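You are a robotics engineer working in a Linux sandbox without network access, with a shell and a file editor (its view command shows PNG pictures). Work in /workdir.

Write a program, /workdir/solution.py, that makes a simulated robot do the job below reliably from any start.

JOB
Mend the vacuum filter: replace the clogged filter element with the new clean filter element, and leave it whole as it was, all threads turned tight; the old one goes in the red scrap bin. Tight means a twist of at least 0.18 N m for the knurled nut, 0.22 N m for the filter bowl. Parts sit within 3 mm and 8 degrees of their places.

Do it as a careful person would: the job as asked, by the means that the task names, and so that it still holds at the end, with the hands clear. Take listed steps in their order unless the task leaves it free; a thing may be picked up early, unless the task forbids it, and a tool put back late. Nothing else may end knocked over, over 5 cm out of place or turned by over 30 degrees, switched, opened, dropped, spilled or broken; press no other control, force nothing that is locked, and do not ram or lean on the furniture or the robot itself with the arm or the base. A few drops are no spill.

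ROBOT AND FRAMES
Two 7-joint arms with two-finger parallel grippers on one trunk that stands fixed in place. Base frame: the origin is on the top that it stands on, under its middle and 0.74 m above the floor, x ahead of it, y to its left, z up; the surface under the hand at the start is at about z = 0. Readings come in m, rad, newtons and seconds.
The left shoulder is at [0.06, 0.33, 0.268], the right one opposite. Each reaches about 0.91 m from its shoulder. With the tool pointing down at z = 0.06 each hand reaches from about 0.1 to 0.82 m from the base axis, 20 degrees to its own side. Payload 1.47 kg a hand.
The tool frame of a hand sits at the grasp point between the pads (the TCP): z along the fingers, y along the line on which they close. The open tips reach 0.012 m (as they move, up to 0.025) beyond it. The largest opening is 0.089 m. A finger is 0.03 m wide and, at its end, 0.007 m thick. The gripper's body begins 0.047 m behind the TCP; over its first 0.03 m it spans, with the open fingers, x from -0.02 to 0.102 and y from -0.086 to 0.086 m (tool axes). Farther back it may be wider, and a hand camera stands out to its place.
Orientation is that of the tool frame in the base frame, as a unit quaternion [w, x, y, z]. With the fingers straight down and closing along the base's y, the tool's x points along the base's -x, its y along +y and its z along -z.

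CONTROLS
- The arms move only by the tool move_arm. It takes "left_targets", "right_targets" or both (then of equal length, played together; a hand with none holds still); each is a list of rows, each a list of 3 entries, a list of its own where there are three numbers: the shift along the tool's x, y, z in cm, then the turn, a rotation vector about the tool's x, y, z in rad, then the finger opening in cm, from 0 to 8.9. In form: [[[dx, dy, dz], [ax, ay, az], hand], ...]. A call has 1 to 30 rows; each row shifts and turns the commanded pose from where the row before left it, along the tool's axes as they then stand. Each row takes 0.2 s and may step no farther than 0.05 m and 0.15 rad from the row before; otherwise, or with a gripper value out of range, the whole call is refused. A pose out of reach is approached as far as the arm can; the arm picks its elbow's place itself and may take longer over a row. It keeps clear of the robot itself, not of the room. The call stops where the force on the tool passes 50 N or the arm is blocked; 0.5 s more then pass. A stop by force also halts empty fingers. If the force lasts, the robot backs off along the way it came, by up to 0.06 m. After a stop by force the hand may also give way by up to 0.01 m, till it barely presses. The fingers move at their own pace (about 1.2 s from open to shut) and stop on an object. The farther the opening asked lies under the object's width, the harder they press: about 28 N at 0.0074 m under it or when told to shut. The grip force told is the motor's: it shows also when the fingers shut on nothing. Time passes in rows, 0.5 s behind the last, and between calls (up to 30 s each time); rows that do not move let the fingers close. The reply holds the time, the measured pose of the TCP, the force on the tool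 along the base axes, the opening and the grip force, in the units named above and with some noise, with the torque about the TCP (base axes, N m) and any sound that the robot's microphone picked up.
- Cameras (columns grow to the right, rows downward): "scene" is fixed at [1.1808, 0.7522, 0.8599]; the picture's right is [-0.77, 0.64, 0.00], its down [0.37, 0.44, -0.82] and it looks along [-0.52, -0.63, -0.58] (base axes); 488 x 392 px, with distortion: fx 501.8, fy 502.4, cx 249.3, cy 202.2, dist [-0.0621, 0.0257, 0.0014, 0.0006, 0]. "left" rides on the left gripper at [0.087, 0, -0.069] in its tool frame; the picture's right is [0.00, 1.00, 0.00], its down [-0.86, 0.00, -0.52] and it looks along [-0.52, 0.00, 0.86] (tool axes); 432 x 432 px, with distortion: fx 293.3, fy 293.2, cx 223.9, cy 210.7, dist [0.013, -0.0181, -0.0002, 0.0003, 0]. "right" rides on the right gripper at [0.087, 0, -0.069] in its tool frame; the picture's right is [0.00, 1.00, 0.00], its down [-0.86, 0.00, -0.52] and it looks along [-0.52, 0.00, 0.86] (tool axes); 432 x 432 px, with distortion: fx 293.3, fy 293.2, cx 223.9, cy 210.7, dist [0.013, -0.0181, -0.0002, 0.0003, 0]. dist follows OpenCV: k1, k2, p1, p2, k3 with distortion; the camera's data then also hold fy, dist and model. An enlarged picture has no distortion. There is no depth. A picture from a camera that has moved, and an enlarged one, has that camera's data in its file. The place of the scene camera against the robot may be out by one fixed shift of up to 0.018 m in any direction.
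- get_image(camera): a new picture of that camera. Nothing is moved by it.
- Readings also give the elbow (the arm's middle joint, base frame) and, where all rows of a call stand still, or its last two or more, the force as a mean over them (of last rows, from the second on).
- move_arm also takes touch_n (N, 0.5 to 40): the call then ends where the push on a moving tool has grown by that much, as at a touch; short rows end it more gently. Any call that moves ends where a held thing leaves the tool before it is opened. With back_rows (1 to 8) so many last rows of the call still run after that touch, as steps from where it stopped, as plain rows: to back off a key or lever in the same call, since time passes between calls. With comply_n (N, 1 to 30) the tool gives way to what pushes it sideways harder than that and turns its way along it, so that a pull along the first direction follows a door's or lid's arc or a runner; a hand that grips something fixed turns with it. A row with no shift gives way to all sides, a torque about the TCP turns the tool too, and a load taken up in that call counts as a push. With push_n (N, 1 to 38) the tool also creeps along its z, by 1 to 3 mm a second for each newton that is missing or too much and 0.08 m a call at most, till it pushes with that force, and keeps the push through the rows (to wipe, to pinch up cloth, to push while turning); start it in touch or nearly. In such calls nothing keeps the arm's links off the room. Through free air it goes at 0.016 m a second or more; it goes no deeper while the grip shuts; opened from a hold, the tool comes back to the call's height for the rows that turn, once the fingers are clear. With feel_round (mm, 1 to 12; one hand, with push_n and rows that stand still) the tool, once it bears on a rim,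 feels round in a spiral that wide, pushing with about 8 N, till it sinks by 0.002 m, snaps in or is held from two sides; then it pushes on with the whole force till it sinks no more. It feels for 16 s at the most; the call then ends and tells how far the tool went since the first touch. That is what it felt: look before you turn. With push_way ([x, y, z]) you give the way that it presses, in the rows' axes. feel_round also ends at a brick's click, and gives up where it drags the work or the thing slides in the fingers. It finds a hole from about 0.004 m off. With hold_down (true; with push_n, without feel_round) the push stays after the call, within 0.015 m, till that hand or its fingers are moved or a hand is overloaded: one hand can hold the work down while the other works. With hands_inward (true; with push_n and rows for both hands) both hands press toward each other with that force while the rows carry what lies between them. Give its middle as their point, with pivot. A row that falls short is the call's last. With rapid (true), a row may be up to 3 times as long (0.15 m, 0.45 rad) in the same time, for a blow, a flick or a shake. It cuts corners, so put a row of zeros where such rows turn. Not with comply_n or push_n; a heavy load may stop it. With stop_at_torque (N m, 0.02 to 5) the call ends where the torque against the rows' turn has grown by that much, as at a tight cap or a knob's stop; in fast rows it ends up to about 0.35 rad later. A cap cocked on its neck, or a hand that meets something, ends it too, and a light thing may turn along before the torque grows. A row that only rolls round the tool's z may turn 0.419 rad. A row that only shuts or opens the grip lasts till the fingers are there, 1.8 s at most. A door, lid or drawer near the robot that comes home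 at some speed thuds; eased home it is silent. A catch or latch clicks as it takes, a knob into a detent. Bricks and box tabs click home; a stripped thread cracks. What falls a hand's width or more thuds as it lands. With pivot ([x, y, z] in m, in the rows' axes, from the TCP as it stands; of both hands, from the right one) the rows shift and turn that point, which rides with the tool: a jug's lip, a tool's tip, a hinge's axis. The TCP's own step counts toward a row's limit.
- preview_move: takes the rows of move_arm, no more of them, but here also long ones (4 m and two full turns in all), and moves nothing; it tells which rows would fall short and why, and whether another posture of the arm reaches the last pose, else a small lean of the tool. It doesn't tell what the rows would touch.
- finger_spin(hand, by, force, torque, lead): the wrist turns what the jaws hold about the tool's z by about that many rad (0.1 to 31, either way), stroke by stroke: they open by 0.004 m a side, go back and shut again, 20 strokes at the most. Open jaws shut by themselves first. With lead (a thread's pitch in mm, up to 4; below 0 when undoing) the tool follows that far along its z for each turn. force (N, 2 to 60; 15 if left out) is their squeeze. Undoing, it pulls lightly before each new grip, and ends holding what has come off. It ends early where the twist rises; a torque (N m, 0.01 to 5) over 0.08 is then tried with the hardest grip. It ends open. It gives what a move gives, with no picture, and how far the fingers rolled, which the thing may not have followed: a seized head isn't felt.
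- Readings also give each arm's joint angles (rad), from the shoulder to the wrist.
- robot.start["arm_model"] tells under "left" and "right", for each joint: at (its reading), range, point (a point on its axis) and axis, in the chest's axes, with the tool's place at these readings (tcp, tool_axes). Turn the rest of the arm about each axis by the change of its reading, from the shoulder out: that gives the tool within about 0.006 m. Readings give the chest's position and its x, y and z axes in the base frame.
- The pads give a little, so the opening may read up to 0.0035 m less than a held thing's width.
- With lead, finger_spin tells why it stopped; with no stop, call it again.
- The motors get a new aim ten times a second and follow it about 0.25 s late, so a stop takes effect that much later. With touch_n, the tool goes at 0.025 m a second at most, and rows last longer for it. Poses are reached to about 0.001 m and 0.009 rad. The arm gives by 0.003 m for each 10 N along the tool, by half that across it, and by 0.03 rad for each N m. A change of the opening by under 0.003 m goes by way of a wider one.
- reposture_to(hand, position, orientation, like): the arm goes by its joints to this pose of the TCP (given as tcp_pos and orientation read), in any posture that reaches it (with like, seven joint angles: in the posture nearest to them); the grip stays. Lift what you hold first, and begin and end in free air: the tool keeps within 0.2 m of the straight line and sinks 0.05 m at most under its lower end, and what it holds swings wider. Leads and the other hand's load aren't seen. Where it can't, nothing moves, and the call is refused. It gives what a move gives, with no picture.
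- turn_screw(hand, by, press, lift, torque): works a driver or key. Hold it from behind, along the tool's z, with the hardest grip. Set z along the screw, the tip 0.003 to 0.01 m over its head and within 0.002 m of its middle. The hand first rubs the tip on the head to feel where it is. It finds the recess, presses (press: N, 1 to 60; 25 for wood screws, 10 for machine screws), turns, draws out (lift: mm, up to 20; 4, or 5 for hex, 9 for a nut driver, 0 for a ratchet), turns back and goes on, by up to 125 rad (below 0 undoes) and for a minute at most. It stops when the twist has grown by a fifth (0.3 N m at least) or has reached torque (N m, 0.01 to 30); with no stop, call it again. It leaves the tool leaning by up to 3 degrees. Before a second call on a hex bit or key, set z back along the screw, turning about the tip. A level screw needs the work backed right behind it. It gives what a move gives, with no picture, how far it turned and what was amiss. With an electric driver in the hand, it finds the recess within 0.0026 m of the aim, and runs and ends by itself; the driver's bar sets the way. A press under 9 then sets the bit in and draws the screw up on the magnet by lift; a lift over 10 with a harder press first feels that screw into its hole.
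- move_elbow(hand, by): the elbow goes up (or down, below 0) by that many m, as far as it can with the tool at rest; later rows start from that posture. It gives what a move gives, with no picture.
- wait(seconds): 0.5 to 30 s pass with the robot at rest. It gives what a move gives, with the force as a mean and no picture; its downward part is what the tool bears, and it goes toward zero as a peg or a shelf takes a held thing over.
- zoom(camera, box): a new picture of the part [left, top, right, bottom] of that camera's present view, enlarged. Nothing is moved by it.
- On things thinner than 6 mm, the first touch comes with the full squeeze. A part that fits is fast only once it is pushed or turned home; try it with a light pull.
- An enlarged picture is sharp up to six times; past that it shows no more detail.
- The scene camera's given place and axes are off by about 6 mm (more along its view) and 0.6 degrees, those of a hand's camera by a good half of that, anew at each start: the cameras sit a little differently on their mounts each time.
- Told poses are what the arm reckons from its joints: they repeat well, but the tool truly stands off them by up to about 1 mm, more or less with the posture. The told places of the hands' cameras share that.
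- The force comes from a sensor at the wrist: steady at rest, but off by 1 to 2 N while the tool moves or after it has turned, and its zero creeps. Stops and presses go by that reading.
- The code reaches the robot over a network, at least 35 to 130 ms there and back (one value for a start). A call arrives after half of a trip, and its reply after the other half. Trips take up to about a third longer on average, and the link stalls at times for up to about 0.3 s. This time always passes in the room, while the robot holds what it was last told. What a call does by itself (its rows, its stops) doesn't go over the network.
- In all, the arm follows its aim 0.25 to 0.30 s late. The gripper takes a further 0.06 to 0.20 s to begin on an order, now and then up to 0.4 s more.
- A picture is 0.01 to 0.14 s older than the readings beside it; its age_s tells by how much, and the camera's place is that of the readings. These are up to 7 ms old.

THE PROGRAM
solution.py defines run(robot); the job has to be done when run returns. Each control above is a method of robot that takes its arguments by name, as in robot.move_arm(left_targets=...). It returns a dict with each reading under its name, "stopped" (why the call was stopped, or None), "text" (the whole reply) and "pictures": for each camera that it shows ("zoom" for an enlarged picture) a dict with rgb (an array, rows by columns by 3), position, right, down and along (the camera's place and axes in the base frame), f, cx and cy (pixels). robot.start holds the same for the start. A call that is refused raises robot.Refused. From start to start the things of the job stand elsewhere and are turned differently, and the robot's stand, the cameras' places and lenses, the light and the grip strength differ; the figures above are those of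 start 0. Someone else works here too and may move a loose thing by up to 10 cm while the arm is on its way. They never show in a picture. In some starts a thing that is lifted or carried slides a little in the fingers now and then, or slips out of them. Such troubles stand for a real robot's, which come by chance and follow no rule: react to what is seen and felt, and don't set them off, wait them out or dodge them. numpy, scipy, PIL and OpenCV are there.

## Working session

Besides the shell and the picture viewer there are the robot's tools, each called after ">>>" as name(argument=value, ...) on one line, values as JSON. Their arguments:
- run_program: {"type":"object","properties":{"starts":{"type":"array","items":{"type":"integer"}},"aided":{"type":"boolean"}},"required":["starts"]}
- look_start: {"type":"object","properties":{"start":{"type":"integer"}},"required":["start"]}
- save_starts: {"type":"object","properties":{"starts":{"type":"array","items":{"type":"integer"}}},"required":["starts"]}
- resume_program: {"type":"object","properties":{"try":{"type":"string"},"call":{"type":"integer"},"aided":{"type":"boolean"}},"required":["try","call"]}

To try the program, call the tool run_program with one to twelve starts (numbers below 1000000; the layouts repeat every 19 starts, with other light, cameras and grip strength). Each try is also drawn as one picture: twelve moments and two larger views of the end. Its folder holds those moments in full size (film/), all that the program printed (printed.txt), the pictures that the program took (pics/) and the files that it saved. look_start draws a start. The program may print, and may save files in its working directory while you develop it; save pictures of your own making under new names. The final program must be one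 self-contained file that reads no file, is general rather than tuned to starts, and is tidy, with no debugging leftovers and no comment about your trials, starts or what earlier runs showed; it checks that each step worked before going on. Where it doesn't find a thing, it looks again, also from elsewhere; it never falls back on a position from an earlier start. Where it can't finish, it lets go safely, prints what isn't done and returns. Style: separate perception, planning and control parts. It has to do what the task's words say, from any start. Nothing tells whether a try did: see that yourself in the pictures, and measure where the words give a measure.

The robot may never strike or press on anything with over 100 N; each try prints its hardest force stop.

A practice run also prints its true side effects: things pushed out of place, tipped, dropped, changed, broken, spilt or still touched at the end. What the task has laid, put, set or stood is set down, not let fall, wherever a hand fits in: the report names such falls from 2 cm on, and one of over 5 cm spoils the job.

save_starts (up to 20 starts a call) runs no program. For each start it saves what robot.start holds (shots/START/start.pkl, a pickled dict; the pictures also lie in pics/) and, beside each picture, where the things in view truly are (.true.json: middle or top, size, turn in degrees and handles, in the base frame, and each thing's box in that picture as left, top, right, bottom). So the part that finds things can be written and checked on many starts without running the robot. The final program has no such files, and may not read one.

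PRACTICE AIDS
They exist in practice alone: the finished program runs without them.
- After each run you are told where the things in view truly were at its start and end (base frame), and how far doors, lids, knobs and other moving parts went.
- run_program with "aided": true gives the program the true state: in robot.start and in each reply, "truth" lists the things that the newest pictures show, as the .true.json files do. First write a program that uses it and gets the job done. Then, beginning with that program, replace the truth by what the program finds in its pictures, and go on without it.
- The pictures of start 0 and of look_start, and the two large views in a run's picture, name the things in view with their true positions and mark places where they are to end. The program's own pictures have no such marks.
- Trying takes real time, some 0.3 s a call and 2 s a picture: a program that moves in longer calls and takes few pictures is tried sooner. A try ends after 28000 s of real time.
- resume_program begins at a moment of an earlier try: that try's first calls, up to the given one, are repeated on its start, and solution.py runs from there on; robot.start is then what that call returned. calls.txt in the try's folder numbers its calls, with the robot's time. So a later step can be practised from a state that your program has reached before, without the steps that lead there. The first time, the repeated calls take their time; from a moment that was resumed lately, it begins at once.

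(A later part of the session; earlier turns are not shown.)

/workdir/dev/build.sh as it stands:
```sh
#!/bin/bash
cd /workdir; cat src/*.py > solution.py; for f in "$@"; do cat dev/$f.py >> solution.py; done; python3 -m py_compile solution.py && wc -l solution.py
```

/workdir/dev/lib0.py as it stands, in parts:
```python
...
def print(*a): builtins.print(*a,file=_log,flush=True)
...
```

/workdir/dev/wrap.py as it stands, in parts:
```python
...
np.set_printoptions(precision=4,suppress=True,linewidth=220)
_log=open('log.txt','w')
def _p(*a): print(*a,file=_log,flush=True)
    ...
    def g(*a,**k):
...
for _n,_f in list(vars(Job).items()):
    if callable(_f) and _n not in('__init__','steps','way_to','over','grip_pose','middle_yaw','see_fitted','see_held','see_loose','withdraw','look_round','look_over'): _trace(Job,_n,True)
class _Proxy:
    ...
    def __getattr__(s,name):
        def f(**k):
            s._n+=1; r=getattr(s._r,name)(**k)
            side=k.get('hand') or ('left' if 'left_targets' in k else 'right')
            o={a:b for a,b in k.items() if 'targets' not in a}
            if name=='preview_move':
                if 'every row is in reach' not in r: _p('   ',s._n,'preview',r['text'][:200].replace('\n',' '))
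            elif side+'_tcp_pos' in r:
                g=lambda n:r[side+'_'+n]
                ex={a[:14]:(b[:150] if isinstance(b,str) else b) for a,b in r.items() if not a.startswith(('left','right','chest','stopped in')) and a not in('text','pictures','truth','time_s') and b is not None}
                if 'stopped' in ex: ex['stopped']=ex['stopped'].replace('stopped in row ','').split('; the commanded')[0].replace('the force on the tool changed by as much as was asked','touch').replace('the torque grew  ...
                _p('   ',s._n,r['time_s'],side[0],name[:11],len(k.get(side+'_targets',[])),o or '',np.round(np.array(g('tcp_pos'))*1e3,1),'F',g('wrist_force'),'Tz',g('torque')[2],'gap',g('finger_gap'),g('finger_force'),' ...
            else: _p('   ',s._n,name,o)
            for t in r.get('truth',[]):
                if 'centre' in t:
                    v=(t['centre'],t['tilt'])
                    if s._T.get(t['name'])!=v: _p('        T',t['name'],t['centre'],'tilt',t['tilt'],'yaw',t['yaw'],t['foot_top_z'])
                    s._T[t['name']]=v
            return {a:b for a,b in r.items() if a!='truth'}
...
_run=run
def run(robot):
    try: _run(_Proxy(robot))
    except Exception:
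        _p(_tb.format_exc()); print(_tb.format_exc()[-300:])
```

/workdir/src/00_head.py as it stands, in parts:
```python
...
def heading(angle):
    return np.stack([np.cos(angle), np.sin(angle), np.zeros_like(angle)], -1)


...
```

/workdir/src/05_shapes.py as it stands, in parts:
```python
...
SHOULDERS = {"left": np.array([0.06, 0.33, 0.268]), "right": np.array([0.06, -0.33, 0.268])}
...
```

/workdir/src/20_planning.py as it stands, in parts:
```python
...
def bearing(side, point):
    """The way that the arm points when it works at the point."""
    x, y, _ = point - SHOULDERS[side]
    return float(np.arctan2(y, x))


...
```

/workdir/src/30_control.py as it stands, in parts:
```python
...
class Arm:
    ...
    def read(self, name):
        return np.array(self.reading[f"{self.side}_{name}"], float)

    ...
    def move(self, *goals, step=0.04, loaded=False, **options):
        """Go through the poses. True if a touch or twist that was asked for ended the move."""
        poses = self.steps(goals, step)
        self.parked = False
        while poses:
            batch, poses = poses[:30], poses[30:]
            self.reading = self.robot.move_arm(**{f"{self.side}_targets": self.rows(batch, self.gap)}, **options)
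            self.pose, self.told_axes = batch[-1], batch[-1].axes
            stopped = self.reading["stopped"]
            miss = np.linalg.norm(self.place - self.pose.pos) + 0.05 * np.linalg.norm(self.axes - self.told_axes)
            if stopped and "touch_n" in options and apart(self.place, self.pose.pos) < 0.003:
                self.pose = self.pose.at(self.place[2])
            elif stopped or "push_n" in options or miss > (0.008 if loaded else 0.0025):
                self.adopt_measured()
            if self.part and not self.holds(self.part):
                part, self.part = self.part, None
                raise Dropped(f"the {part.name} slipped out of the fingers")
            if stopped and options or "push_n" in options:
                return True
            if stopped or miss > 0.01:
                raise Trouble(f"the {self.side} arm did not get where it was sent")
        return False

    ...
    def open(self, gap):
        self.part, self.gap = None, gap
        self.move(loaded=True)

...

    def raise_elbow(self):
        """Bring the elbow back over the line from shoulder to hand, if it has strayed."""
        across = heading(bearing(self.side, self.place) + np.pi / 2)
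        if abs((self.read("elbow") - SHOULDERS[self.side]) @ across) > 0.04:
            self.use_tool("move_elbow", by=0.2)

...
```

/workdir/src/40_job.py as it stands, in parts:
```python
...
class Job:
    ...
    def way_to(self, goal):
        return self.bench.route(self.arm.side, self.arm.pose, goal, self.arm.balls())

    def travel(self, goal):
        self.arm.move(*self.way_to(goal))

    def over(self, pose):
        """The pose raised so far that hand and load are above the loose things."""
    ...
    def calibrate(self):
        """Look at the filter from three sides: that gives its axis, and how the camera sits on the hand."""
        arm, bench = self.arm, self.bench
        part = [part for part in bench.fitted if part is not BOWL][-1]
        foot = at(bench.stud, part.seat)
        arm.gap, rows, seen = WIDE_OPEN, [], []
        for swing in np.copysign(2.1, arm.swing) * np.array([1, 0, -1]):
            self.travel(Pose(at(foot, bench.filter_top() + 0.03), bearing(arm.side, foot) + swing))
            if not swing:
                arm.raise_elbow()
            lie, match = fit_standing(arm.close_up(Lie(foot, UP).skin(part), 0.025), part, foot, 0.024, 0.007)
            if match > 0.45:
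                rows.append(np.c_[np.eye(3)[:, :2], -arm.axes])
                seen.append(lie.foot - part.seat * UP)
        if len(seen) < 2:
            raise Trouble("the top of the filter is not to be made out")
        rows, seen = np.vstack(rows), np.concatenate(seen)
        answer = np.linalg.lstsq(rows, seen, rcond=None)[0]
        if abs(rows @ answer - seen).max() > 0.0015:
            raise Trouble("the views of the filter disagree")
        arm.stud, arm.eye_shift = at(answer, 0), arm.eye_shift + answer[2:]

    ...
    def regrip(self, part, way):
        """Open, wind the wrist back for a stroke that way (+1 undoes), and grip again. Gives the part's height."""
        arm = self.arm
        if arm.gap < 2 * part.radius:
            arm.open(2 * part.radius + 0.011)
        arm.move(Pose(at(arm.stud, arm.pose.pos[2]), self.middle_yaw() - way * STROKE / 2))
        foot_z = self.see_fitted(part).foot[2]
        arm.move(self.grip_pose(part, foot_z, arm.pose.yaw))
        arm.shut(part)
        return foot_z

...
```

View /workdir/runs/017_start12/film.png

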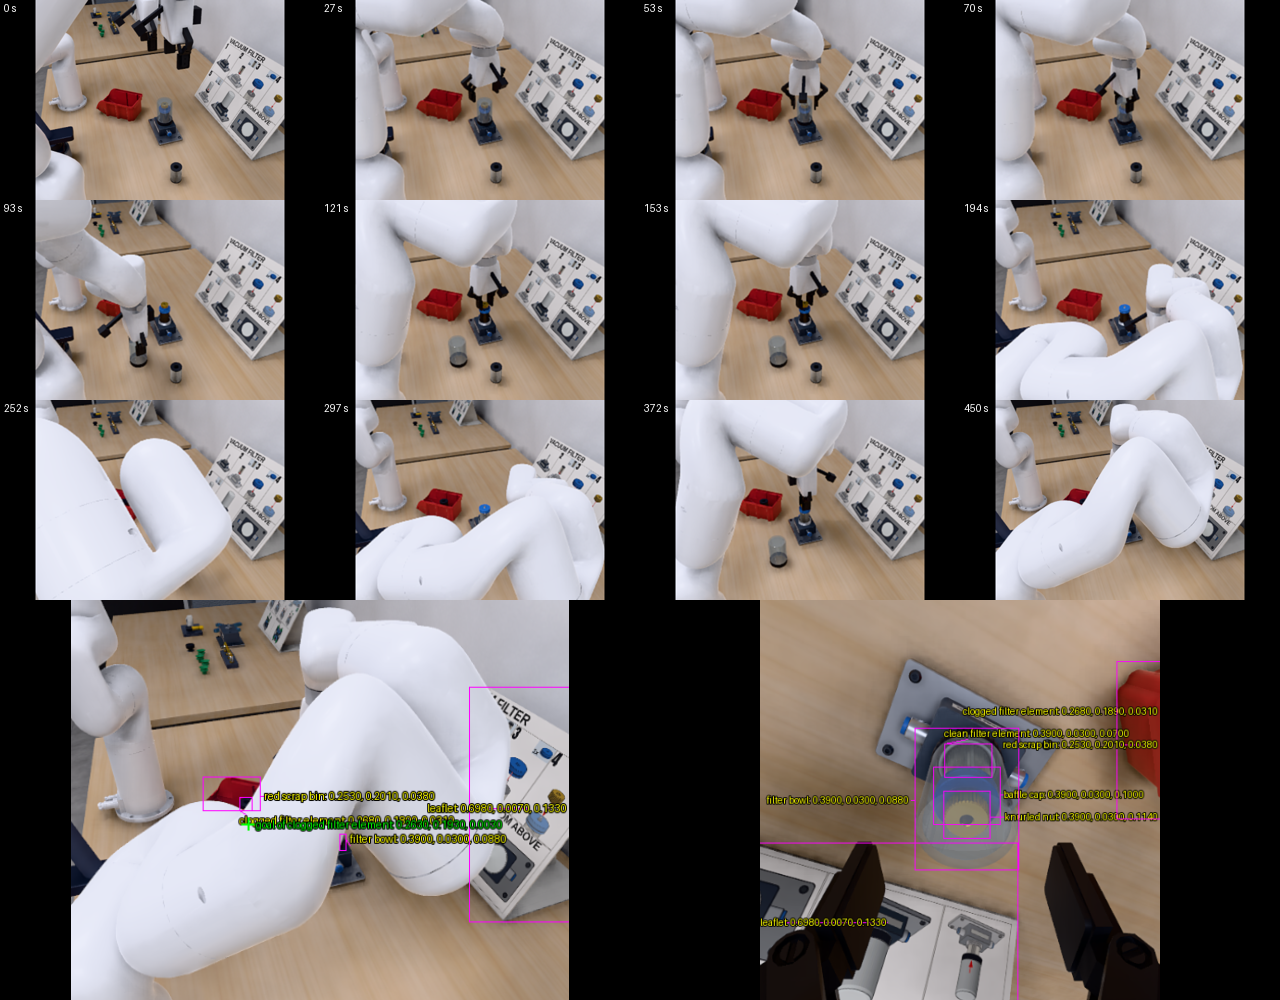

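```bash
cd /workdir && cut -c1-200 runs/017_start12/log.txt | grep -v 'zoom\|first_reach\|>> use\|= use\|>> regrip\|= regrip\|>> take ' | sed -n '/remove \[baffle/,$p' | sed 's/move_arm/mv/; s/  */ /g' | awk 'NR<110 || NR>150'
```

```text
>> remove [baffle cap]
>> take_off [baffle cap]
>> travel [Pose[390.3 29.2 153. ],2.83,0.00]
 124 198.0 r mv 6 [389.6 29.3 154.2] F [0.3, 0.3, 0.2] Tz -0.01 gap 0.0596 0.2 q [-0.4 1. 1.6 2. -1. 1.4 -1.3] 
 = fit_on_stud [baffle cap] [Lie[390.6 29.2 93.8][-0. -0. 1.],0.9402] 0.1s
 126 200.1 r mv 7 {'touch_n': 6} [389.9 29.3 120. ] F [-0.1, -0.1, 0.1] Tz 0.01 gap 0.0596 0.0 q [-0.4 1. 1.5 2. -1.1 1.3 -1.3] 
 127 201.5 r mv 1 [389.9 29.4 120.2] F [0.0, 0.2, 0.3] Tz 0.0 gap 0.04 23.9 q [-0.4 1. 1.5 2. -1.1 1.3 -1.3] 
 = grip Lie[-1. -0. 26.4][ 0.01 0. -1. ]
 128 202.5 r mv 2 [389.5 29.1 154.3] F [0.0, -0.4, -0.3] Tz 0.0 gap 0.04 23.4 q [-0.4 1. 1.6 2. -1. 1.4 -1.3] 
 T baffle cap [0.389, 0.029, 0.134] tilt 0 yaw -89.0 [0.128, 0.14]
>> put_aside []
 = free_spot [baffle cap] [0.2403 0.0392 0. ] 0.0s
>> travel [Pose[239.4 39.1 126.5],3.22,0.00]
 130 205.1 r mv 6 [237.8 37.5 127.9] F [-0.6, -0.1, 0.2] Tz 0.0 gap 0.04 23.5 q [-0.4 1. 1.7 2.3 -1.1 1.3 -1.3] 
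 T baffle cap [0.238, 0.038, 0.108] tilt 1 yaw -67.0 [0.101, 0.114]
 T baffle cap [0.238, 0.037, 0.107] tilt 1 yaw -67.0 [0.101, 0.113]
 = fit_held [baffle cap] [Lie[239.3 36.5 100.2][-0.01 -0. 1. ],0.8675] 0.2s
 = grip Lie[-1.4 -0. 27.7][ 0.01 0. -1. ]
 132 210.6 r mv 22 {'touch_n': 3} [238.5 38.3 26.3] F [0.0, 0.1, 0.1] Tz 0.0 gap 0.04 23.9 q [-0.3 1.1 1.4 2.4 -1.3 1.1 -1.3] {'stopped': '22 (right hand): touch'}
 T baffle cap [0.238, 0.038, 0.006] tilt 0 yaw -67.0 [0.0, 0.012]
 133 211.8 r mv 1 [238.5 38.3 26.3] F [0.1, -0.1, 0.1] Tz -0.01 gap 0.0591 0.1 q [-0.3 1.1 1.4 2.4 -1.3 1.1 -1.3] 
 134 213.2 r mv 4 [237.7 37.7 125.7] F [-0.2, 0.0, -0.3] Tz 0.0 gap 0.0591 0.1 q [-0.4 1. 1.7 2.3 -1.1 1.3 -1.3] 
>> scrap []
 = scrap_plans [] [[0.0171,right,0.0000],[0.0170,left,0.0000]] 3.8s
>> take_off [clogged element,0.0000]
>> travel [Pose[390.3 29.2 153. ],0.83,0.00]
 135 221.8 r mv 19 [391.1 28.7 153.3] F [2.9, 0.0, -0.9] Tz 0.01 gap 0.0532 0.1 q [-0.4 0.6 1.4 2.1 -0.7 1.1 0.5] 
 = fit_on_stud [clogged element] [Lie[390. 28.5 41. ][-0. 0. 1.],0.8359] 0.1s
 137 224.8 r mv 11 {'touch_n': 6} [390.9 29.3 99.3] F [0.1, 0.2, 0.2] Tz -0.01 gap 0.0532 0.0 q [-0.3 0.6 1.3 2.1 -0.8 1. 0.5] 
 138 226.7 r mv 1 [391.1 29.5 99.6] F [-2.2, 1.2, 0.5] Tz 0.0 gap 0.0328 27.1 q [-0.3 0.6 1.3 2.1 -0.8 1. 0.5] 
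 T clogged filter element [0.391, 0.03, 0.07] tilt 1 yaw -89.0 [0.042, 0.099]
 = grip Lie[-1.5 0. 58.6][ 0. -0. -1.]
 139 228.1 r mv 4 [391.1 28.4 185.7] F [0.0, -0.1, -0.3] Tz 0.0 gap 0.0328 27.4 q [-0.5 0.6 1.5 2. -0.6 1.1 0.4] 
 T clogged filter element [0.391, 0.029, 0.156] tilt 1 yaw -89.0 [0.128, 0.185]
>> drop_in_bin []
>> travel [Pose[267.2 188.9 158.6],1.02,0.00]
 141 231.5 r mv 9 [268.4 188.6 159.6] F [0.1, 0.1, 0.3] Tz 0.0 gap 0.0328 27.2 q [ 0.3 0.7 1.2 1.7 -0.7 1.2 0.6] 
 T clogged filter element [0.268, 0.189, 0.13] tilt 1 yaw -78.0 [0.102, 0.158]
 = fit_held [clogged element] [Lie[267.7 187.1 100.6][ 0. -0. 1.],0.9093] 0.3s
 = grip Lie[-1.7 0. 59. ][ 0. 0. -1.]
 143 get_image {'camera': 'right'}
 = find_bin [] [[0.272 0.19 0. ],0.9076] 1.0s
 144 238.0 r mv 21 {'touch_n': 3} [268.9 189.1 60.5] F [0.0, -0.1, 0.7] Tz 0.01 gap 0.0328 27.5 q [ 0.3 0.8 1. 1.8 -0.9 1. 0.7] {'stopped': '21 (right hand): touch'}
 T clogged filter element [0.269, 0.189, 0.031] tilt 0 yaw -78.0 [0.003, 0.059]
 145 239.2 r mv 1 [268.9 189.1 60.4] F [0.0, -0.1, 0.2] Tz 0.01 gap 0.044 0.0 q [ 0.3 0.8 1. 1.8 -0.9 1. 0.7] 
 T clogged filter element [0.268, 0.189, 0.031] tilt 0 yaw -78.0 [0.003, 0.059]
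 146 240.4 r mv 3 [268.3 188.8 125.5] F [0.0, 0.0, -0.1] Tz 0.01 gap 0.044 0.0 q [ 0.3 0.7 1.1 1.8 -0.7 1.1 0.6] 
 147 get_image {'camera': 'right'}
>> install [clean element]
>> pick_up [clean element,[right,left]]
>> travel [Pose[ 349.3 -197.5 125. ],0.13,0.00]
 149 244.4 r mv 10 [ 349.4 -198.2 123.3] F [0.5, -0.1, -0.5] Tz 0.0 gap 0.0529 0.0 q [-1.6 0.8 2. 2.7 -0.8 1. 0.9] 
 = fit_standing [clean element] [Lie[ 351.2 -198. -0. ][0. 0. 1.],0.8767] 0.2s
 151 245.7 r mv 2 [ 352. -197.3 125.8] F [0.1, -0.1, -0.1] Tz 0.0 gap 0.0532 0.1 q [-1.6 0.8 2. 2.6 -0.8 1.1 0.9] 
 152 249.2 r mv 14 {'touch_n': 4} [ 350.9 -198.3 58.1] F [0.3, -0.1, 0.2] Tz 0.01 gap 0.0529 0.1 q [-1.4 0.6 1.7 2.7 -0.9 0.8 1. ] 
 = fit_standing [clean element] [Lie[ 351.5 -197.2 -0. ][0. 0. 1.],0.7924] 0.1s
 154 250.1 r mv 1 [ 351.4 -197.3 58. ] F [0.3, 0.0, -0.1] Tz 0.01 gap 0.0529 0.1 q [-1.4 0.6 1.7 2.7 -0.9 0.8 1. ] 
 155 251.5 r mv 1 [ 351.8 -196.4 58.3] F [0.1, -0.1, 0.5] Tz 0.0 gap 0.0339 24.9 q [-1.4 0.6 1.7 2.7 -0.9 0.8 1. ] 
 T clean filter element [0.351, -0.196, 0.028] tilt 0 yaw 36.0 [0.0, 0.056]
 = grip Lie[-0.1 0. 58.3][-0. 0. -1.]
>> put_on []
>> travel [Pose[390.4 29.3 187.3],0.53,0.00]
 156 254.3 r mv 10 [390.3 30.4 187. ] F [0.0, -0.2, -0.2] Tz 0.0 gap 0.0339 24.6 q [-0.4 0.4 1.4 2. -0.5 1.1 0.7] 
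 T clean filter element [0.39, 0.03, 0.157] tilt 1 yaw 58.0 [0.129, 0.185]
 T clean filter element [0.39, 0.031, 0.156] tilt 0 yaw 58.0 [0.128, 0.185]
 = fit_held [clean element] [Lie[389.2 29. 127.6][0.01 0.01 1. ],0.8756] 0.3s
 = grip Lie[-0.9 0. 59.5][-0. 0. -1.]
 158 255.6 r mv 1 [390.4 30.6 174. ] F [-0.1, 0.2, 0.1] Tz 0.01 gap 0.0339 24.8 q [-0.4 0.5 1.4 2. -0.5 1.1 0.7] 
 T clean filter element [0.39, 0.03, 0.144] tilt 0 yaw 58.0 [0.116, 0.172]
 159 258.8 r mv 13 {'touch_n': 4} [390.9 30.2 111.8] F [0.0, -0.1, -0.3] Tz 0.0 gap 0.0339 24.9 q [-0.3 0.5 1.2 2.1 -0.6 0.9 0.7] 
 T clean filter element [0.39, 0.03, 0.082] tilt 0 yaw 58.0 [0.054, 0.11]
 160 259.6 r mv 1 [390.9 30.2 112.2] F [0.0, -0.1, -0.3] Tz -0.01 gap 0.0339 24.7 q [-0.3 0.5 1.2 2.1 -0.6 0.9 0.7] 
 161 260.4 r mv 1 [390.5 29.3 111.8] F [0.1, 0.0, -0.3] Tz 0.0 gap 0.0339 24.6 q [-0.3 0.5 1.2 2.1 -0.6 0.9 0.7] 
 T clean filter element [0.39, 0.029, 0.082] tilt 0 yaw 58.0 [0.054, 0.11]
 162 261.4 r mv 2 [391.7 29.3 111.8] F [0.1, -0.2, -0.3] Tz 0.0 gap 0.0339 25.0 q [-0.3 0.5 1.2 2.1 -0.6 0.9 0.7] 
 T clean filter element [0.391, 0.029, 0.082] tilt 1 yaw 58.0 [0.053, 0.11]
 163 263.1 r mv 4 {'touch_n': 7} [391.2 29.9 100.3] F [-0.4, 0.2, 1.1] Tz -0.01 gap 0.0339 25.0 q [-0.3 0.6 1.2 2.1 -0.7 0.9 0.8] {'stopped': '4 (right hand): touch'}
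 T clean filter element [0.391, 0.03, 0.07] tilt 1 yaw 58.0 [0.042, 0.098]
 164 264.3 r mv 1 [391.2 29.9 100.2] F [0.0, 0.1, -0.1] Tz -0.01 gap 0.0529 0.1 q [-0.3 0.6 1.2 2.1 -0.7 0.9 0.8] 
 T clean filter element [0.39, 0.03, 0.07] tilt 0 yaw 58.0 [0.042, 0.098]
 165 265.5 r mv 3 [391.8 29.2 152.4] F [0.0, 0.0, 0.0] Tz 0.01 gap 0.0529 0.1 q [-0.4 0.5 1.3 2.1 -0.5 1. 0.7] 
 = fit_on_stud [clean element] [Lie[390.7 29. 41.7][-0. 0. 1.],0.8043] 0.1s
>> install [baffle cap]
>> pick_up [baffle cap,[right,left]]
>> travel [Pose[239.9 38.5 125. ],2.02,0.00]
 168 269.6 r mv 13 [240.3 37.8 124.8] F [-1.3, -0.2, 0.3] Tz 0.0 gap 0.0599 0.1 q [-0.5 0.7 1.7 2.4 -0.8 1. -0.3] 
 = fit_standing [baffle cap] [Lie[239.4 36.9 0. ][-0. 0. 1.],0.9097] 0.1s
 170 270.6 r mv 1 [240.3 36.8 125. ] F [-1.4, -0.1, 0.3] Tz -0.02 gap 0.0599 0.2 q [-0.5 0.7 1.7 2.4 -0.8 1. -0.3] 
 171 275.2 r mv 20 {'touch_n': 4} [240.2 36.9 26.6] F [-0.1, -0.2, 0.2] Tz 0.0 gap 0.0599 0.0 q [-0.2 0.7 1.3 2.4 -1. 0.8 -0.2] 
 = fit_standing [baffle cap] [Lie[238.8 37. -0. ][-0. -0. 1.],0.9642] 0.0s
 173 276.2 r mv 1 [239.1 37.3 26.7] F [-0.1, 0.0, 0.2] Tz 0.0 gap 0.0599 0.0 q [-0.2 0.7 1.3 2.4 -1. 0.8 -0.2] 
 174 277.6 r mv 1 [239. 37.3 26.7] F [0.0, 0.0, 0.2] Tz -0.01 gap 0.0409 25.5 q [-0.2 0.7 1.3 2.4 -1. 0.8 -0.2] 
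 T baffle cap [0.239, 0.038, 0.006] tilt 0 yaw -67.0 [0.0, 0.012]
 = grip Lie[-0.2 -0. 26.7][ 0. 0. -1.]
>> put_on []
>> travel [Pose[390.3 29.4 155.7],1.72,0.00]
 175 280.1 r mv 9 [391.6 29.1 156.2] F [0.5, -0.1, -0.1] Tz 0.0 gap 0.0409 25.3 q [-0.4 0.7 1.5 2. -0.8 1.2 -0.3] 
 T baffle cap [0.392, 0.03, 0.136] tilt 0 yaw -84.0 [0.129, 0.142]
 T baffle cap [0.391, 0.03, 0.136] tilt 0 yaw -84.0 [0.13, 0.142]
 = fit_held [baffle cap] [Lie[391.8 29. 129.3][-0. 0. 1.],0.8977] 0.2s
 = grip Lie[-0.2 0. 26.9][ 0. -0. -1.]
 177 281.2 r mv 1 [390.9 29. 143.3] F [0.4, -0.1, -0.4] Tz 0.01 gap 0.0409 25.8 q [-0.4 0.7 1.4 2. -0.8 1.1 -0.3] 
 T baffle cap [0.391, 0.03, 0.123] tilt 0 yaw -84.0 [0.117, 0.129]
 178 282.0 r mv 1 [390.9 29. 143.2] F [0.2, 0.0, -0.2] Tz 0.0 gap 0.0409 25.5 q [-0.4 0.7 1.4 2. -0.8 1.1 -0.3] 
 179 282.8 r mv 1 [390.4 30.2 143.2] F [0.4, 0.1, -0.3] Tz 0.0 gap 0.0409 25.0 q [-0.4 0.7 1.4 2. -0.8 1.1 -0.3] 
 T baffle cap [0.39, 0.031, 0.122] tilt 0 yaw -84.0 [0.116, 0.129]
 180 283.6 r mv 1 [390. 29.1 143. ] F [0.1, 0.1, -0.3] Tz 0.0 gap 0.0409 25.5 q [-0.4 0.7 1.4 2. -0.8 1.1 -0.3] 
 T baffle cap [0.39, 0.03, 0.122] tilt 0 yaw -84.0 [0.116, 0.128]
 181 285.6 r mv 6 {'touch_n': 7} [390.2 29.4 120.8] F [-0.2, -0.4, 1.0] Tz 0.0 gap 0.0409 25.4 q [-0.4 0.7 1.4 2.1 -0.8 1.1 -0.3] {'stopped': '6 (right hand): touch'}
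 206 320.7 r mv 13 {'stop_at_torque': 0.25} [389.8 29.9 136.1] F [1.1, 3.1, -1.0] Tz 0.04 gap 0.0252 24.4 q [-0.1 0.3 0.9 2.1 -0.3 0.9 2.3] 
 207 322.3 r mv 1 [389.8 29.9 136. ] F [3.6, 0.0, -1.0] Tz 0.02 gap 0.0364 0.1 q [-0.1 0.3 0.9 2.1 -0.3 0.9 2.3] 
 208 325.6 r mv 13 [391.3 28.7 136. ] F [0.1, 0.0, -0.1] Tz 0.0 gap 0.0364 0.2 q [-0.4 1. 1.6 2. -1.1 1.4 -2.3] 
 = fit_on_stud [knurled nut] [Lie[390.3 29.2 109.6][-0. 0. 1.],0.8687] 0.1s
 210 326.5 r mv 1 [391.3 28.6 135.9] F [0.0, 0.0, 0.1] Tz 0.0 gap 0.0364 0.0 q [-0.4 1. 1.6 2. -1.1 1.4 -2.3] 
 211 328.0 r mv 1 [389.9 30. 136.2] F [-1.2, 3.4, -0.1] Tz 0.01 gap 0.0252 25.0 q [-0.4 1. 1.6 2. -1.1 1.4 -2.3] 
 212 331.2 r mv 13 {'stop_at_torque': 0.25} [389.9 29.8 135.2] F [1.8, 3.3, -1.1] Tz 0.05 gap 0.0252 24.9 q [-0. 0.3 0.9 2.1 -0.3 0.9 2.3] 
 T knurled nut [0.39, 0.03, 0.117] tilt 0 yaw 63.0 [0.109, 0.125]
 213 332.4 r mv 1 [391. 29. 134.8] F [3.5, -0.1, -1.1] Tz 0.03 gap 0.0364 0.1 q [-0. 0.3 0.9 2.1 -0.3 0.9 2.3] 
 214 335.6 r mv 13 [391.3 28.6 135.5] F [0.0, 0.1, -0.3] Tz 0.01 gap 0.0364 0.0 q [-0.4 1.1 1.6 2. -1.1 1.4 -2.3] 
 = fit_on_stud [knurled nut] [Lie[390.3 29.2 108.7][-0. 0. 1.],0.9333] 0.1s
 216 336.6 r mv 1 [391. 28.4 135.3] F [0.0, 0.3, -0.1] Tz -0.01 gap 0.0364 0.0 q [-0.4 1.1 1.6 2. -1.1 1.4 -2.3] 
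 217 338.0 r mv 1 [389.7 30. 135.5] F [-1.4, 3.3, 0.0] Tz -0.01 gap 0.0255 26.0 q [-0.4 1.1 1.6 2. -1.1 1.4 -2.3] 
 218 341.2 r mv 13 {'stop_at_torque': 0.25} [389.9 29.9 134.3] F [0.7, 2.4, 1.0] Tz 0.02 gap 0.0255 25.5 q [-0. 0.3 0.9 2.1 -0.3 0.9 2.3] 
 T knurled nut [0.39, 0.03, 0.116] tilt 0 yaw 126.0 [0.108, 0.124]
 219 342.5 r mv 1 [390.8 29.2 133.2] F [3.5, -0.1, -1.0] Tz 0.02 gap 0.0364 0.0 q [-0. 0.3 0.9 2.1 -0.3 0.9 2.3] 
 220 345.7 r mv 13 [391.1 29.1 133.8] F [-0.6, 0.1, -0.3] Tz 0.0 gap 0.0364 0.2 q [-0.4 1. 1.6 2. -1.1 1.4 -2.3] 
 = fit_on_stud [knurled nut] [Lie[390.3 29.2 107.9][-0. 0. 1.],0.8939] 0.1s
 222 346.7 r mv 1 [391.3 28.9 133.6] F [0.0, 0.2, 0.0] Tz 0.0 gap 0.0364 0.1 q [-0.4 1. 1.6 2. -1.1 1.4 -2.3] 
 223 348.1 r mv 1 [390.1 29.8 133.7] F [-1.4, 3.3, 0.1] Tz 0.02 gap 0.0255 25.6 q [-0.4 1. 1.6 2. -1.1 1.4 -2.3] 
 224 351.4 r mv 13 {'stop_at_torque': 0.25} [390. 29.9 132.8] F [1.4, 3.1, -0.9] Tz 0.04 gap 0.0255 25.9 q [-0. 0.3 0.9 2.1 -0.3 0.9 2.3] 
 T knurled nut [0.39, 0.03, 0.115] tilt 0 yaw -171.0 [0.107, 0.123]
 225 352.4 r mv 1 [391.3 29. 132.4] F [3.6, -0.1, -0.8] Tz 0.02 gap 0.0364 0.1 q [-0. 0.3 0.9 2.1 -0.3 0.9 2.3] 
 226 355.6 r mv 13 [390.7 29.1 132.3] F [0.0, -0.1, 0.1] Tz 0.0 gap 0.0364 0.0 q [-0.4 1.1 1.6 2. -1.1 1.4 -2.3] 
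 = fit_on_stud [knurled nut] [Lie[390.3 29.2 107. ][-0. 0. 1.],0.9270] 0.1s
 228 356.6 r mv 1 [390.8 28.9 132.1] F [0.0, 0.2, 0.2] Tz 0.0 gap 0.0364 0.1 q [-0.4 1.1 1.6 2. -1.1 1.4 -2.3] 
 229 358.0 r mv 1 [389.7 30.1 132.4] F [-1.4, 3.1, 0.2] Tz 0.0 gap 0.0255 25.5 q [-0.4 1.1 1.6 2. -1.1 1.4 -2.3] 
 230 361.3 r mv 13 {'stop_at_torque': 0.25} [389.8 29.9 131.3] F [1.6, 3.0, -1.1] Tz 0.06 gap 0.0255 25.8 q [-0.1 0.3 0.9 2.1 -0.3 0.9 2.3] 
 T knurled nut [0.39, 0.03, 0.114] tilt 0 yaw -108.0 [0.106, 0.122]
 231 362.5 r mv 1 [391.3 28.8 131.1] F [3.6, 0.1, -1.3] Tz 0.02 gap 0.0356 0.0 q [-0.1 0.3 0.9 2.1 -0.3 0.9 2.3] 
 232 365.7 r mv 13 [391. 29.2 131.2] F [-0.3, 0.0, -0.2] Tz 0.0 gap 0.0356 0.0 q [-0.4 1.1 1.6 2. -1.1 1.4 -2.3] 
 = fit_on_stud [knurled nut] [Lie[390.3 29.2 106.3][-0. 0. 1.],0.9109] 0.1s
 234 366.7 r mv 1 [390.9 28.9 130.9] F [-0.1, 0.0, -0.1] Tz 0.0 gap 0.0356 0.0 q [-0.4 1.1 1.6 2. -1.1 1.4 -2.3] 
 235 368.1 r mv 1 [389.9 30.1 131.1] F [-1.6, 2.8, -0.2] Tz 0.01 gap 0.026 27.5 q [-0.4 1.1 1.6 2. -1.1 1.4 -2.3] 
 T baffle cap [0.39, 0.031, 0.1] tilt 0 yaw -84.0 [0.094, 0.106]
 236 372.0 r mv 13 {'stop_at_torque': 0.25} [391. 30.2 130.9] F [5.0, 2.1, -1.4] Tz -0.29 gap 0.0252 27.3 q [-0.2 0.4 1.1 2.1 -0.5 0.9 1.2] {'stopped': '11 (right hand): torque'}
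 T baffle cap [0.39, 0.03, 0.1] tilt 0 yaw 133.0 [0.094, 0.106]
 237 373.4 r mv 1 [390.1 30.2 130.9] F [4.0, 0.1, -1.2] Tz 0.02 gap 0.0364 0.0 q [-0.2 0.4 1.1 2.1 -0.5 0.9 1.2] 
 238 376.1 r mv 10 [388.9 29. 131.1] F [-0.1, 0.1, -0.4] Tz -0.01 gap 0.0364 0.0 q [-0.4 1.1 1.6 2. -1.1 1.4 -2.4] 
 = fit_on_stud [knurled nut] [Lie[390.3 29.2 106. ][-0. 0. 1.],0.9026] 0.1s
 240 377.2 r mv 2 [391.1 29. 132.5] F [-0.1, -0.1, -0.1] Tz 0.0 gap 0.0364 0.0 q [-0.4 1.1 1.6 2. -1.1 1.4 -2.4] 
 241 378.5 r mv 1 [389.8 29.9 132.5] F [-2.2, 2.0, -0.2] Tz -0.02 gap 0.0255 26.4 q [-0.4 1.1 1.6 2. -1.1 1.4 -2.4] 
>> wind_up [knurled nut]
 242 379.3 r mv 1 [389.8 29.9 132.2] F [-1.5, 3.6, -0.1] Tz 0.2 gap 0.026 26.6 q [-0.4 1.1 1.6 2. -1.1 1.4 -2.3] 
 243 380.1 r mv 1 [389.9 30. 132.1] F [-1.5, 4.2, -0.2] Tz 0.12 gap 0.0255 25.9 q [-0.4 1. 1.6 2. -1.1 1.4 -2.2] 
 244 380.9 r mv 1 [389.4 29.8 132. ] F [-2.9, 1.8, 0.0] Tz 0.07 gap 0.0252 25.3 q [-0.4 1. 1.6 2. -1.1 1.3 -2.1] 
 245 381.7 r mv 1 [389.8 29.9 132. ] F [-2.5, 1.7, 0.0] Tz 0.26 gap 0.0252 24.9 q [-0.4 1. 1.6 2. -1.1 1.3 -2. ] 
 246 382.5 r mv 1 [390.1 30. 132. ] F [-0.4, 2.6, -0.2] Tz 0.3 gap 0.0255 26.0 q [-0.4 1. 1.6 2. -1. 1.3 -1.9] 
 = wind_up [knurled nut] 0.3200 0.0s
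 247 383.7 r mv 1 [390.6 28.9 132.1] F [0.7, 0.2, -0.2] Tz 0.0 gap 0.0445 0.2 q [-0.4 1. 1.6 2. -1. 1.3 -1.9] 
 248 384.7 r mv 2 [391.1 28.9 161.2] F [0.5, -0.2, -0.4] Tz 0.0 gap 0.0445 0.1 q [-0.4 1. 1.6 2. -1. 1.4 -1.9] 
 = fit_on_stud [knurled nut] [Lie[390.3 29.2 106.3][0. 0. 1.],0.8992] 0.1s
>> install [filter bowl]
>> pick_up [filter bowl,[right,left]]
>> travel [Pose[260.9 -91.8 125. ],3.27,0.00]
 251 387.5 r mv 8 [260.6 -91.8 125.2] F [0.9, 0.0, -0.1] Tz 0.0 gap 0.0745 0.0 q [-1. 1.1 1.9 2.6 -1. 1.3 -1.6] 
 = fit_standing [filter bowl] [Lie[260.5 -92.9 -0. ][-0. -0. 1.],0.6985] 0.3s
 253 388.7 r mv 1 [260.5 -92.5 125.4] F [0.9, 0.0, -0.3] Tz 0.0 gap 0.0745 0.1 q [-1. 1.1 2. 2.7 -1. 1.3 -1.6] 
 254 391.1 r mv 9 {'touch_n': 4} [260.8 -92.6 83. ] F [0.1, 0.2, 0.1] Tz 0.0 gap 0.0745 0.0 q [-1. 1. 1.8 2.7 -1.1 1.2 -1.6] 
 = fit_standing [filter bowl] [Lie[260.2 -93.1 -0. ][-0. -0. 1.],0.5931] 0.1s
 256 392.1 r mv 1 [259.6 -92.5 82.6] F [0.1, 0.0, 0.3] Tz 0.0 gap 0.0745 0.0 q [-1. 1. 1.8 2.7 -1.1 1.2 -1.6] 
 257 393.4 r mv 1 [260.4 -92.8 82.6] F [-0.1, -0.4, 0.4] Tz -0.01 gap 0.0557 25.5 q [-1. 1. 1.8 2.7 -1.1 1.2 -1.6] 
 T filter bowl [0.26, -0.093, 0.046] tilt 0 yaw 60.0 [0.0, 0.092]
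 = grip Lie[ 0.6 0. 82.6][-0. -0. -1.]
>> put_on []
>> travel [Pose[390.9 29.3 220.6],3.23,0.00]
 258 396.1 r mv 9 [391.6 29.6 219.8] F [-0.3, -0.2, -0.8] Tz 0.0 gap 0.0557 25.6 q [-0.5 0.8 1.7 1.9 -0.9 1.4 -1.8] 
 T filter bowl [0.391, 0.029, 0.183] tilt 0 yaw 57.0 [0.137, 0.229]
 = fit_held [filter bowl] [Lie[392.2 28.3 136.6][-0. 0. 1.],0.6725] 0.4s
 = grip Lie[-0. -0. 83.2][-0. -0. -1.]
 260 397.4 r mv 1 [390.5 28.8 207.6] F [0.0, -0.2, -0.5] Tz 0.0 gap 0.0557 25.4 q [-0.5 0.9 1.7 1.9 -0.9 1.4 -1.8] 
 T filter bowl [0.39, 0.029, 0.171] tilt 0 yaw 57.0 [0.125, 0.217]
 261 400.6 r mv 13 {'touch_n': 4} [390.5 29.6 142.5] F [-0.1, 0.0, -0.7] Tz 0.0 gap 0.0557 25.4 q [-0.4 0.9 1.5 2. -1. 1.3 -1.7] 
 T filter bowl [0.39, 0.029, 0.106] tilt 0 yaw 57.0 [0.06, 0.152]
 262 401.4 r mv 1 [390.8 29.4 142.7] F [-0.1, 0.2, -0.7] Tz -0.01 gap 0.0557 25.8 q [-0.4 0.9 1.5 2. -1. 1.3 -1.7] 
 T filter bowl [0.391, 0.029, 0.106] tilt 0 yaw 57.0 [0.06, 0.152]
 263 402.2 r mv 1 [390.4 28.3 142.5] F [-0.2, 0.1, -0.8] Tz 0.0 gap 0.0557 26.0 q [-0.4 0.9 1.5 2. -1. 1.3 -1.7] 
 T filter bowl [0.39, 0.028, 0.106] tilt 0 yaw 57.0 [0.06, 0.152]
 264 403.1 r mv 1 [389.7 29.6 142.1] F [0.1, 0.1, -0.7] Tz 0.0 gap 0.0557 25.5 q [-0.4 0.9 1.5 2. -1. 1.3 -1.7] 
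 T filter bowl [0.39, 0.03, 0.106] tilt 0 yaw 57.0 [0.06, 0.152]
 265 404.6 r mv 4 {'touch_n': 3} [390.2 30.2 130.9] F [0.2, 0.5, 0.6] Tz 0.0 gap 0.0552 25.5 q [-0.4 0.9 1.5 2. -1. 1.3 -1.7] {'stopped': '4 (right hand): touch'}
 T filter bowl [0.39, 0.03, 0.094] tilt 0 yaw 58.0 [0.048, 0.14]
>> screw_down [filter bowl]
 266 408.2 r mv 13 {'stop_at_torque': 0.25} [389.7 30.6 129.4] F [1.5, 4.3, -3.0] Tz 0.05 gap 0.0552 25.9 q [ 0.1 0.3 0.8 2.1 -0.2 0.9 2.6] 
 T filter bowl [0.39, 0.03, 0.093] tilt 0 yaw 143.0 [0.047, 0.139]
 267 409.8 r mv 1 [389.8 30.7 129.4] F [2.4, 0.1, -0.5] Tz 0.01 gap 0.0669 0.1 q [ 0.1 0.3 0.8 2.1 -0.2 0.9 2.6] 
 268 413.3 r mv 14 [391.2 28.2 129.7] F [-0.5, -0.1, 0.3] Tz -0.02 gap 0.0669 0.1 q [-0.4 1. 1.6 2. -1.1 1.3 -2.3] 
 = fit_on_stud [filter bowl] [Lie[390.3 29.2 46.4][-0. -0. 1.],0.5168] 0.1s
 270 414.3 r mv 1 [390.9 28.4 129.8] F [-1.0, 0.0, 0.0] Tz -0.01 gap 0.0669 0.0 q [-0.4 1. 1.6 2. -1.1 1.3 -2.3] 
 271 415.7 r mv 1 [389.7 29.9 130.6] F [-2.3, 2.8, 1.4] Tz 0.01 gap 0.0549 24.4 q [-0.4 1. 1.6 2. -1. 1.3 -2.3] 
 272 418.9 r mv 13 {'stop_at_torque': 0.25} [389.8 30. 128.8] F [1.4, 2.9, 0.4] Tz 0.05 gap 0.0549 23.9 q [ 0. 0.3 0.8 2.1 -0.3 0.9 2.3] 
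 T filter bowl [0.39, 0.03, 0.091] tilt 0 yaw -154.0 [0.045, 0.137]
 273 420.2 r mv 1 [390.5 28.5 127.8] F [3.4, 0.3, -1.1] Tz 0.02 gap 0.0664 0.0 q [ 0. 0.3 0.8 2.1 -0.3 0.9 2.3] 
 274 423.4 r mv 13 [390.6 28.9 128.3] F [-0.5, 0.4, -0.2] Tz 0.0 gap 0.0664 0.1 q [-0.4 1. 1.6 2. -1.1 1.3 -2.3] 
 = fit_on_stud [filter bowl] [Lie[390.3 29.2 44.6][-0. 0. 1.],0.5326] 0.1s
 276 424.3 r mv 1 [390.4 28.6 127.8] F [-0.1, 0.2, 0.1] Tz 0.0 gap 0.0664 0.0 q [-0.4 1. 1.6 2. -1.1 1.3 -2.3] 
 277 425.5 r mv 1 [389.5 29.5 128.6] F [-1.6, 2.6, 0.8] Tz 0.01 gap 0.0557 26.0 q [-0.4 1. 1.6 2. -1.1 1.3 -2.3] 
 278 428.7 r mv 13 {'stop_at_torque': 0.25} [389.9 29.7 126.8] F [2.4, 3.8, -1.0] Tz 0.05 gap 0.0557 25.8 q [ 0.1 0.3 0.8 2.1 -0.2 0.9 2.3] 
 T filter bowl [0.39, 0.03, 0.089] tilt 0 yaw -90.0 [0.043, 0.135]
 279 429.9 r mv 1 [390.7 28.2 127.1] F [3.2, 0.0, -1.3] Tz 0.01 gap 0.0669 0.1 q [ 0.1 0.3 0.8 2.1 -0.2 0.9 2.3] 
 280 433.2 r mv 13 [390.6 28.3 127. ] F [0.0, 0.0, -0.2] Tz 0.0 gap 0.0669 0.1 q [-0.4 1. 1.5 2. -1. 1.3 -2.3] 
 = fit_on_stud [filter bowl] [Lie[390.3 29.2 43.6][-0. 0. 1.],0.4301] 0.1s
 282 434.1 r mv 1 [390.7 28.3 127.8] F [0.0, 0.0, 0.0] Tz -0.01 gap 0.0669 0.1 q [-0.4 1. 1.5 2. -1. 1.3 -2.3] 
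 283 435.6 r mv 1 [389.6 29.7 128.6] F [-1.9, 2.7, 0.5] Tz 0.0 gap 0.0557 25.9 q [-0.4 1. 1.5 2. -1. 1.3 -2.3] 
 284 438.3 r mv 13 {'stop_at_torque': 0.25} [390.2 30.3 127.3] F [2.5, 0.8, -0.3] Tz -0.26 gap 0.0549 24.0 q [-0.2 0.4 1.1 2.1 -0.4 0.9 0.9] {'stopped': '11 (right hand): torque'}
 T filter bowl [0.39, 0.03, 0.088] tilt 0 yaw 69.0 [0.042, 0.134]
 285 439.6 r mv 1 [390.2 30.3 127.2] F [4.0, 0.2, -1.3] Tz 0.03 gap 0.0664 0.0 q [-0.2 0.4 1.1 2.1 -0.4 0.9 0.9] 
 286 442.0 r mv 9 [390.2 29.3 127.1] F [0.0, 0.1, 0.2] Tz -0.01 gap 0.0664 0.1 q [-0.4 1. 1.6 2. -1.1 1.3 -2.4] 
 = fit_on_stud [filter bowl] [Lie[390.3 29.2 42. ][-0. 0. 1.],0.5161] 0.1s
 288 443.0 r mv 1 [390.4 29.2 124.5] F [-0.2, 0.2, 0.2] Tz 0.0 gap 0.0664 0.1 q [-0.4 1. 1.5 2. -1.1 1.3 -2.4] 
 289 444.4 r mv 1 [389.7 29.8 125.4] F [-2.0, 1.9, 0.7] Tz 0.02 gap 0.056 27.2 q [-0.4 1. 1.5 2. -1.1 1.3 -2.4] 
>> wind_up [filter bowl]
 290 445.2 r mv 1 [389.7 29.8 125.4] F [-2.4, 0.9, 0.5] Tz 0.36 gap 0.056 27.3 q [-0.4 1. 1.5 2. -1. 1.3 -2.3] 
 291 446.0 r mv 1 [389.7 29.8 125.3] F [-2.5, 0.8, 0.4] Tz 0.4 gap 0.056 27.8 q [-0.4 1. 1.5 2. -1. 1.3 -2.2] 
 292 446.8 r mv 1 [388.6 29.2 125.2] F [-3.7, -0.7, 0.9] Tz 0.63 gap 0.0557 26.3 q [-0.4 1. 1.5 2. -1. 1.3 -2.1] 
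 = wind_up [filter bowl] 0.6100 0.0s
 293 448.4 r mv 1 [388.6 29.2 125.2] F [0.3, -0.1, -0.1] Tz 0.01 gap 0.0748 0.0 q [-0.4 1. 1.5 2. -1. 1.3 -2.1] 
 294 449.5 r mv 2 [390.5 28.9 173.2] F [0.7, 0.2, -0.4] Tz 0.0 gap 0.0748 0.0 q [-0.5 0.9 1.6 2. -0.9 1.4 -2.1] 
 = fit_on_stud [filter bowl] [Lie[390.3 29.2 42.5][-0. -0. 1.],0.5873] 0.1s
```

```bash
cd /workdir && python3 - <<'E'
p='src/40_job.py'; s=open(p).read()
s=s.replace('''        self.arm.move(*self.way_to(goal))
''','''        self.arm.move(*self.way_to(goal))
        self.arm.raise_elbow(0.05)
''')
s=s.replace('''            if not swing:
                arm.raise_elbow()
''','')
s=s.replace('''            arm.open(2 * part.radius + 0.011)
''','''            arm.open(2 * part.radius + 0.011)
        arm.raise_elbow(0.11)
''')
open(p,'w').write(s)
p='src/30_control.py'; s=open(p).read()
s=s.replace('def raise_elbow(self):','def raise_elbow(self, limit):').replace('if it has strayed.','if it has strayed beyond the limit.').replace('@ across) > 0.04','@ across) > limit')
open(p,'w').write(s)
p='dev/wrap.py'; s=open(p).read()
s=s.replace("s._n+=1; r=getattr(s._r,name)(**k)","s._n+=1; r=getattr(s._r,name)(**k); _pk.dump((s._n,name,k,r),_rec); _rec.flush()")
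s=s.replace("_log=open('log.txt','w')","_log=open('log.txt','w'); _rec=open('rec.pkl','wb')")
s=s.replace("    try: _run(_Proxy(robot))","    _pk.dump((0,'start',{},robot.start),_rec)\n    try: _run(_Proxy(robot))")
s=s.replace("'q',np.round(g('joint angles'),1),","'q',np.round(g('joint angles'),1),'el',round(float((np.array(g('elbow'))-SHOULDERS[side])@heading(bearing(side,np.array(g('tcp_pos')))+np.pi/2)),2),")
s=s.replace("'look_round','look_over')","'look_round','look_over','first_reachable','use','regrip')")
open(p,'w').write(s)
E
dev/build.sh wrap; df -h /workdir | tail -1; python3 -c "
for l in (0,18,3,7,6,5): print(l,[s for s in range(100,160) if s%19==l])"
```

```text
1204 solution.py
/dev/vda        252G  2.1G   80G   3% /
0 [114, 133, 152]
18 [113, 132, 151]
3 [117, 136, 155]
7 [102, 121, 140, 159]
6 [101, 120, 139, 158]
5 [100, 119, 138, 157]
```

>>> run_program(starts=[114,113,117,102], aided=true)

```text
start 114: the program ran to its end; ended at 82 s after 58 calls; force stops 0; side effects: none; picture: runs/018_start114/film.png
truly, at the start (base frame, m): clean filter element middle [0.459, -0.031, 0.028], turned 105.0 degrees; baffle cap middle [0.58, -0.04, 0.1], turned 180.0 degrees; knurled nut middle [0.58, -0.04, 0.114], turned 180.0 degrees; filter bowl middle [0.58, -0.04, 0.088], turned 180.0 degrees; clogged filter element middle [0.58, -0.04, 0.07], turned -180.0 degrees; red scrap bin top [0.705, 0.075, 0.003], turned 162.0 degrees; leaflet middle [0.621, -0.278, 0.133], turned -173.0 degrees
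truly, at the end (base frame, m): clean filter element middle [0.459, -0.031, 0.028], turned 105.0 degrees; baffle cap middle [0.581, -0.04, 0.1], turned -180.0 degrees; knurled nut middle [0.58, -0.04, 0.114], turned -180.0 degrees; filter bowl middle [0.584, -0.039, 0.1], turned -18.0 degrees; clogged filter element middle [0.58, -0.04, 0.07], turned 180.0 degrees; red scrap bin top [0.705, 0.075, 0.003], turned 162.0 degrees; red scrap bin middle [0.709, 0.088, 0.038], turned 162.0 degrees; leaflet middle [0.621, -0.278, 0.133], turned -173.0 degrees
  File "solution.py", line 830, in withdraw
    arm.move(arm.pose.at(high), step=0.025)
    ~~~~~~~~^^^^^^^^^^^^^^^^^^^^^^^^^^^^^^^
  File "solution.py", line 688, in move
    raise Dropped(f"the {part.name} slipped out of the fingers")
<run_path>.Dropped: the filter bowl slipped out of the fingers

start 113: the program ran to its end; ended at 455 s after 291 calls; force stops 0; side effects: none; picture: runs/018_start113/film.png
truly, at the start (base frame, m): clean filter element middle [0.47, -0.062, 0.028], turned -159.0 degrees; baffle cap middle [0.58, -0.04, 0.1], turned 180.0 degrees; knurled nut middle [0.58, -0.04, 0.114], turned 180.0 degrees; filter bowl middle [0.58, -0.04, 0.088], turned 180.0 degrees; clogged filter element middle [0.58, -0.04, 0.07], turned -180.0 degrees; red scrap bin top [0.861, 0.05, 0.003], turned 163.0 degrees; leaflet middle [0.629, -0.257, 0.133], turned -169.0 degrees
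truly, at the end (base frame, m): clean filter element middle [0.58, -0.04, 0.07], turned 115.0 degrees; baffle cap middle [0.58, -0.04, 0.1], turned 102.0 degrees; knurled nut middle [0.58, -0.04, 0.114], turned 0.0 degrees; filter bowl middle [0.58, -0.04, 0.088], turned -40.0 degrees; clogged filter element middle [0.875, 0.054, 0.031], turned -161.0 degrees; red scrap bin top [0.861, 0.05, 0.003], turned 163.0 degrees; leaflet middle [0.629, -0.257, 0.133], turned -169.0 degrees; red scrap bin middle [0.865, 0.063, 0.038], turned 163.0 degrees

start 117: the program ran to its end; ended at 266 s after 158 calls; force stops 0; side effects: none; picture: runs/018_start117/film.png
truly, at the start (base frame, m): clean filter element middle [0.163, -0.254, 0.028], turned -131.0 degrees; baffle cap middle [0.29, -0.07, 0.1], turned -90.0 degrees; knurled nut middle [0.29, -0.07, 0.114], turned -90.0 degrees; filter bowl middle [0.29, -0.07, 0.088], turned -90.0 degrees; clogged filter element middle [0.29, -0.07, 0.07], turned -90.0 degrees; red scrap bin top [0.238, 0.216, 0.003], turned -117.0 degrees; leaflet middle [0.546, 0.027, 0.133], turned -109.0 degrees; red scrap bin middle [0.227, 0.222, 0.038], turned -117.0 degrees
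truly, at the end (base frame, m): clean filter element middle [0.163, -0.254, 0.028], turned -131.0 degrees; baffle cap middle [0.339, 0.07, 0.006], turned -78.0 degrees; knurled nut middle [0.219, 0.049, 0.008], turned -77.0 degrees; filter bowl middle [0.34, -0.26, 0.046], turned 20.0 degrees; clogged filter element middle [0.242, 0.217, 0.031], turned -65.0 degrees; red scrap bin top [0.238, 0.216, 0.003], turned -117.0 degrees; red scrap bin middle [0.227, 0.222, 0.038], turned -117.0 degrees; leaflet middle [0.546, 0.027, 0.133], turned -109.0 degrees
File "solution.py", line 754, in park
    self.move(*way, over, top, step=0.048)
    ~~~~~~~~~^^^^^^^^^^^^^^^^^^^^^^^^^^^^^
  File "solution.py", line 692, in move
    raise Trouble(f"the {self.side} arm did not get where it was sent")
<run_path>.Trouble: the right arm did not get where it was sent

start 102: the program ran to its end; ended at 249 s after 180 calls; force stops 0; side effects: filter clogged is still touched; picture: runs/018_start102/film.png
truly, at the start (base frame, m): clean filter element middle [0.031, -0.082, 0.028], turned 27.0 degrees; baffle cap middle [0.14, 0.08, 0.1], turned -90.0 degrees; knurled nut middle [0.14, 0.08, 0.114], turned -90.0 degrees; filter bowl middle [0.14, 0.08, 0.088], turned -90.0 degrees; clogged filter element middle [0.14, 0.08, 0.07], turned -90.0 degrees; red scrap bin top [0.021, 0.201, 0.003], turned -82.0 degrees; leaflet middle [0.39, 0.2, 0.133], turned -96.0 degrees
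truly, at the end (base frame, m): clean filter element middle [0.031, -0.082, 0.028], turned 27.0 degrees; baffle cap middle [0.319, -0.11, 0.006], turned -129.0 degrees; knurled nut middle [0.19, 0.211, 0.008], turned -97.0 degrees; filter bowl middle [0.19, -0.1, 0.046], turned 42.0 degrees; clogged filter element middle [0.14, 0.08, 0.155], turned -74.0 degrees; red scrap bin top [0.021, 0.201, 0.003], turned -82.0 degrees; red scrap bin middle [0.008, 0.199, 0.038], turned -82.0 degrees; leaflet middle [0.39, 0.2, 0.133], turned -96.0 degrees
 line 985, in drop_in_bin
    self.travel(self.over(pose))
                ~~~~~~~~~^^^^^^
  File "solution.py", line 815, in over
    return pose.at(max(pose.pos[2], 0.1 - (balls[:, :3] @ pose.axes[2] - balls[:, 3]).min()))
           ^^^^^^^
AttributeError: 'NoneType' object has no attribute 'at'
```

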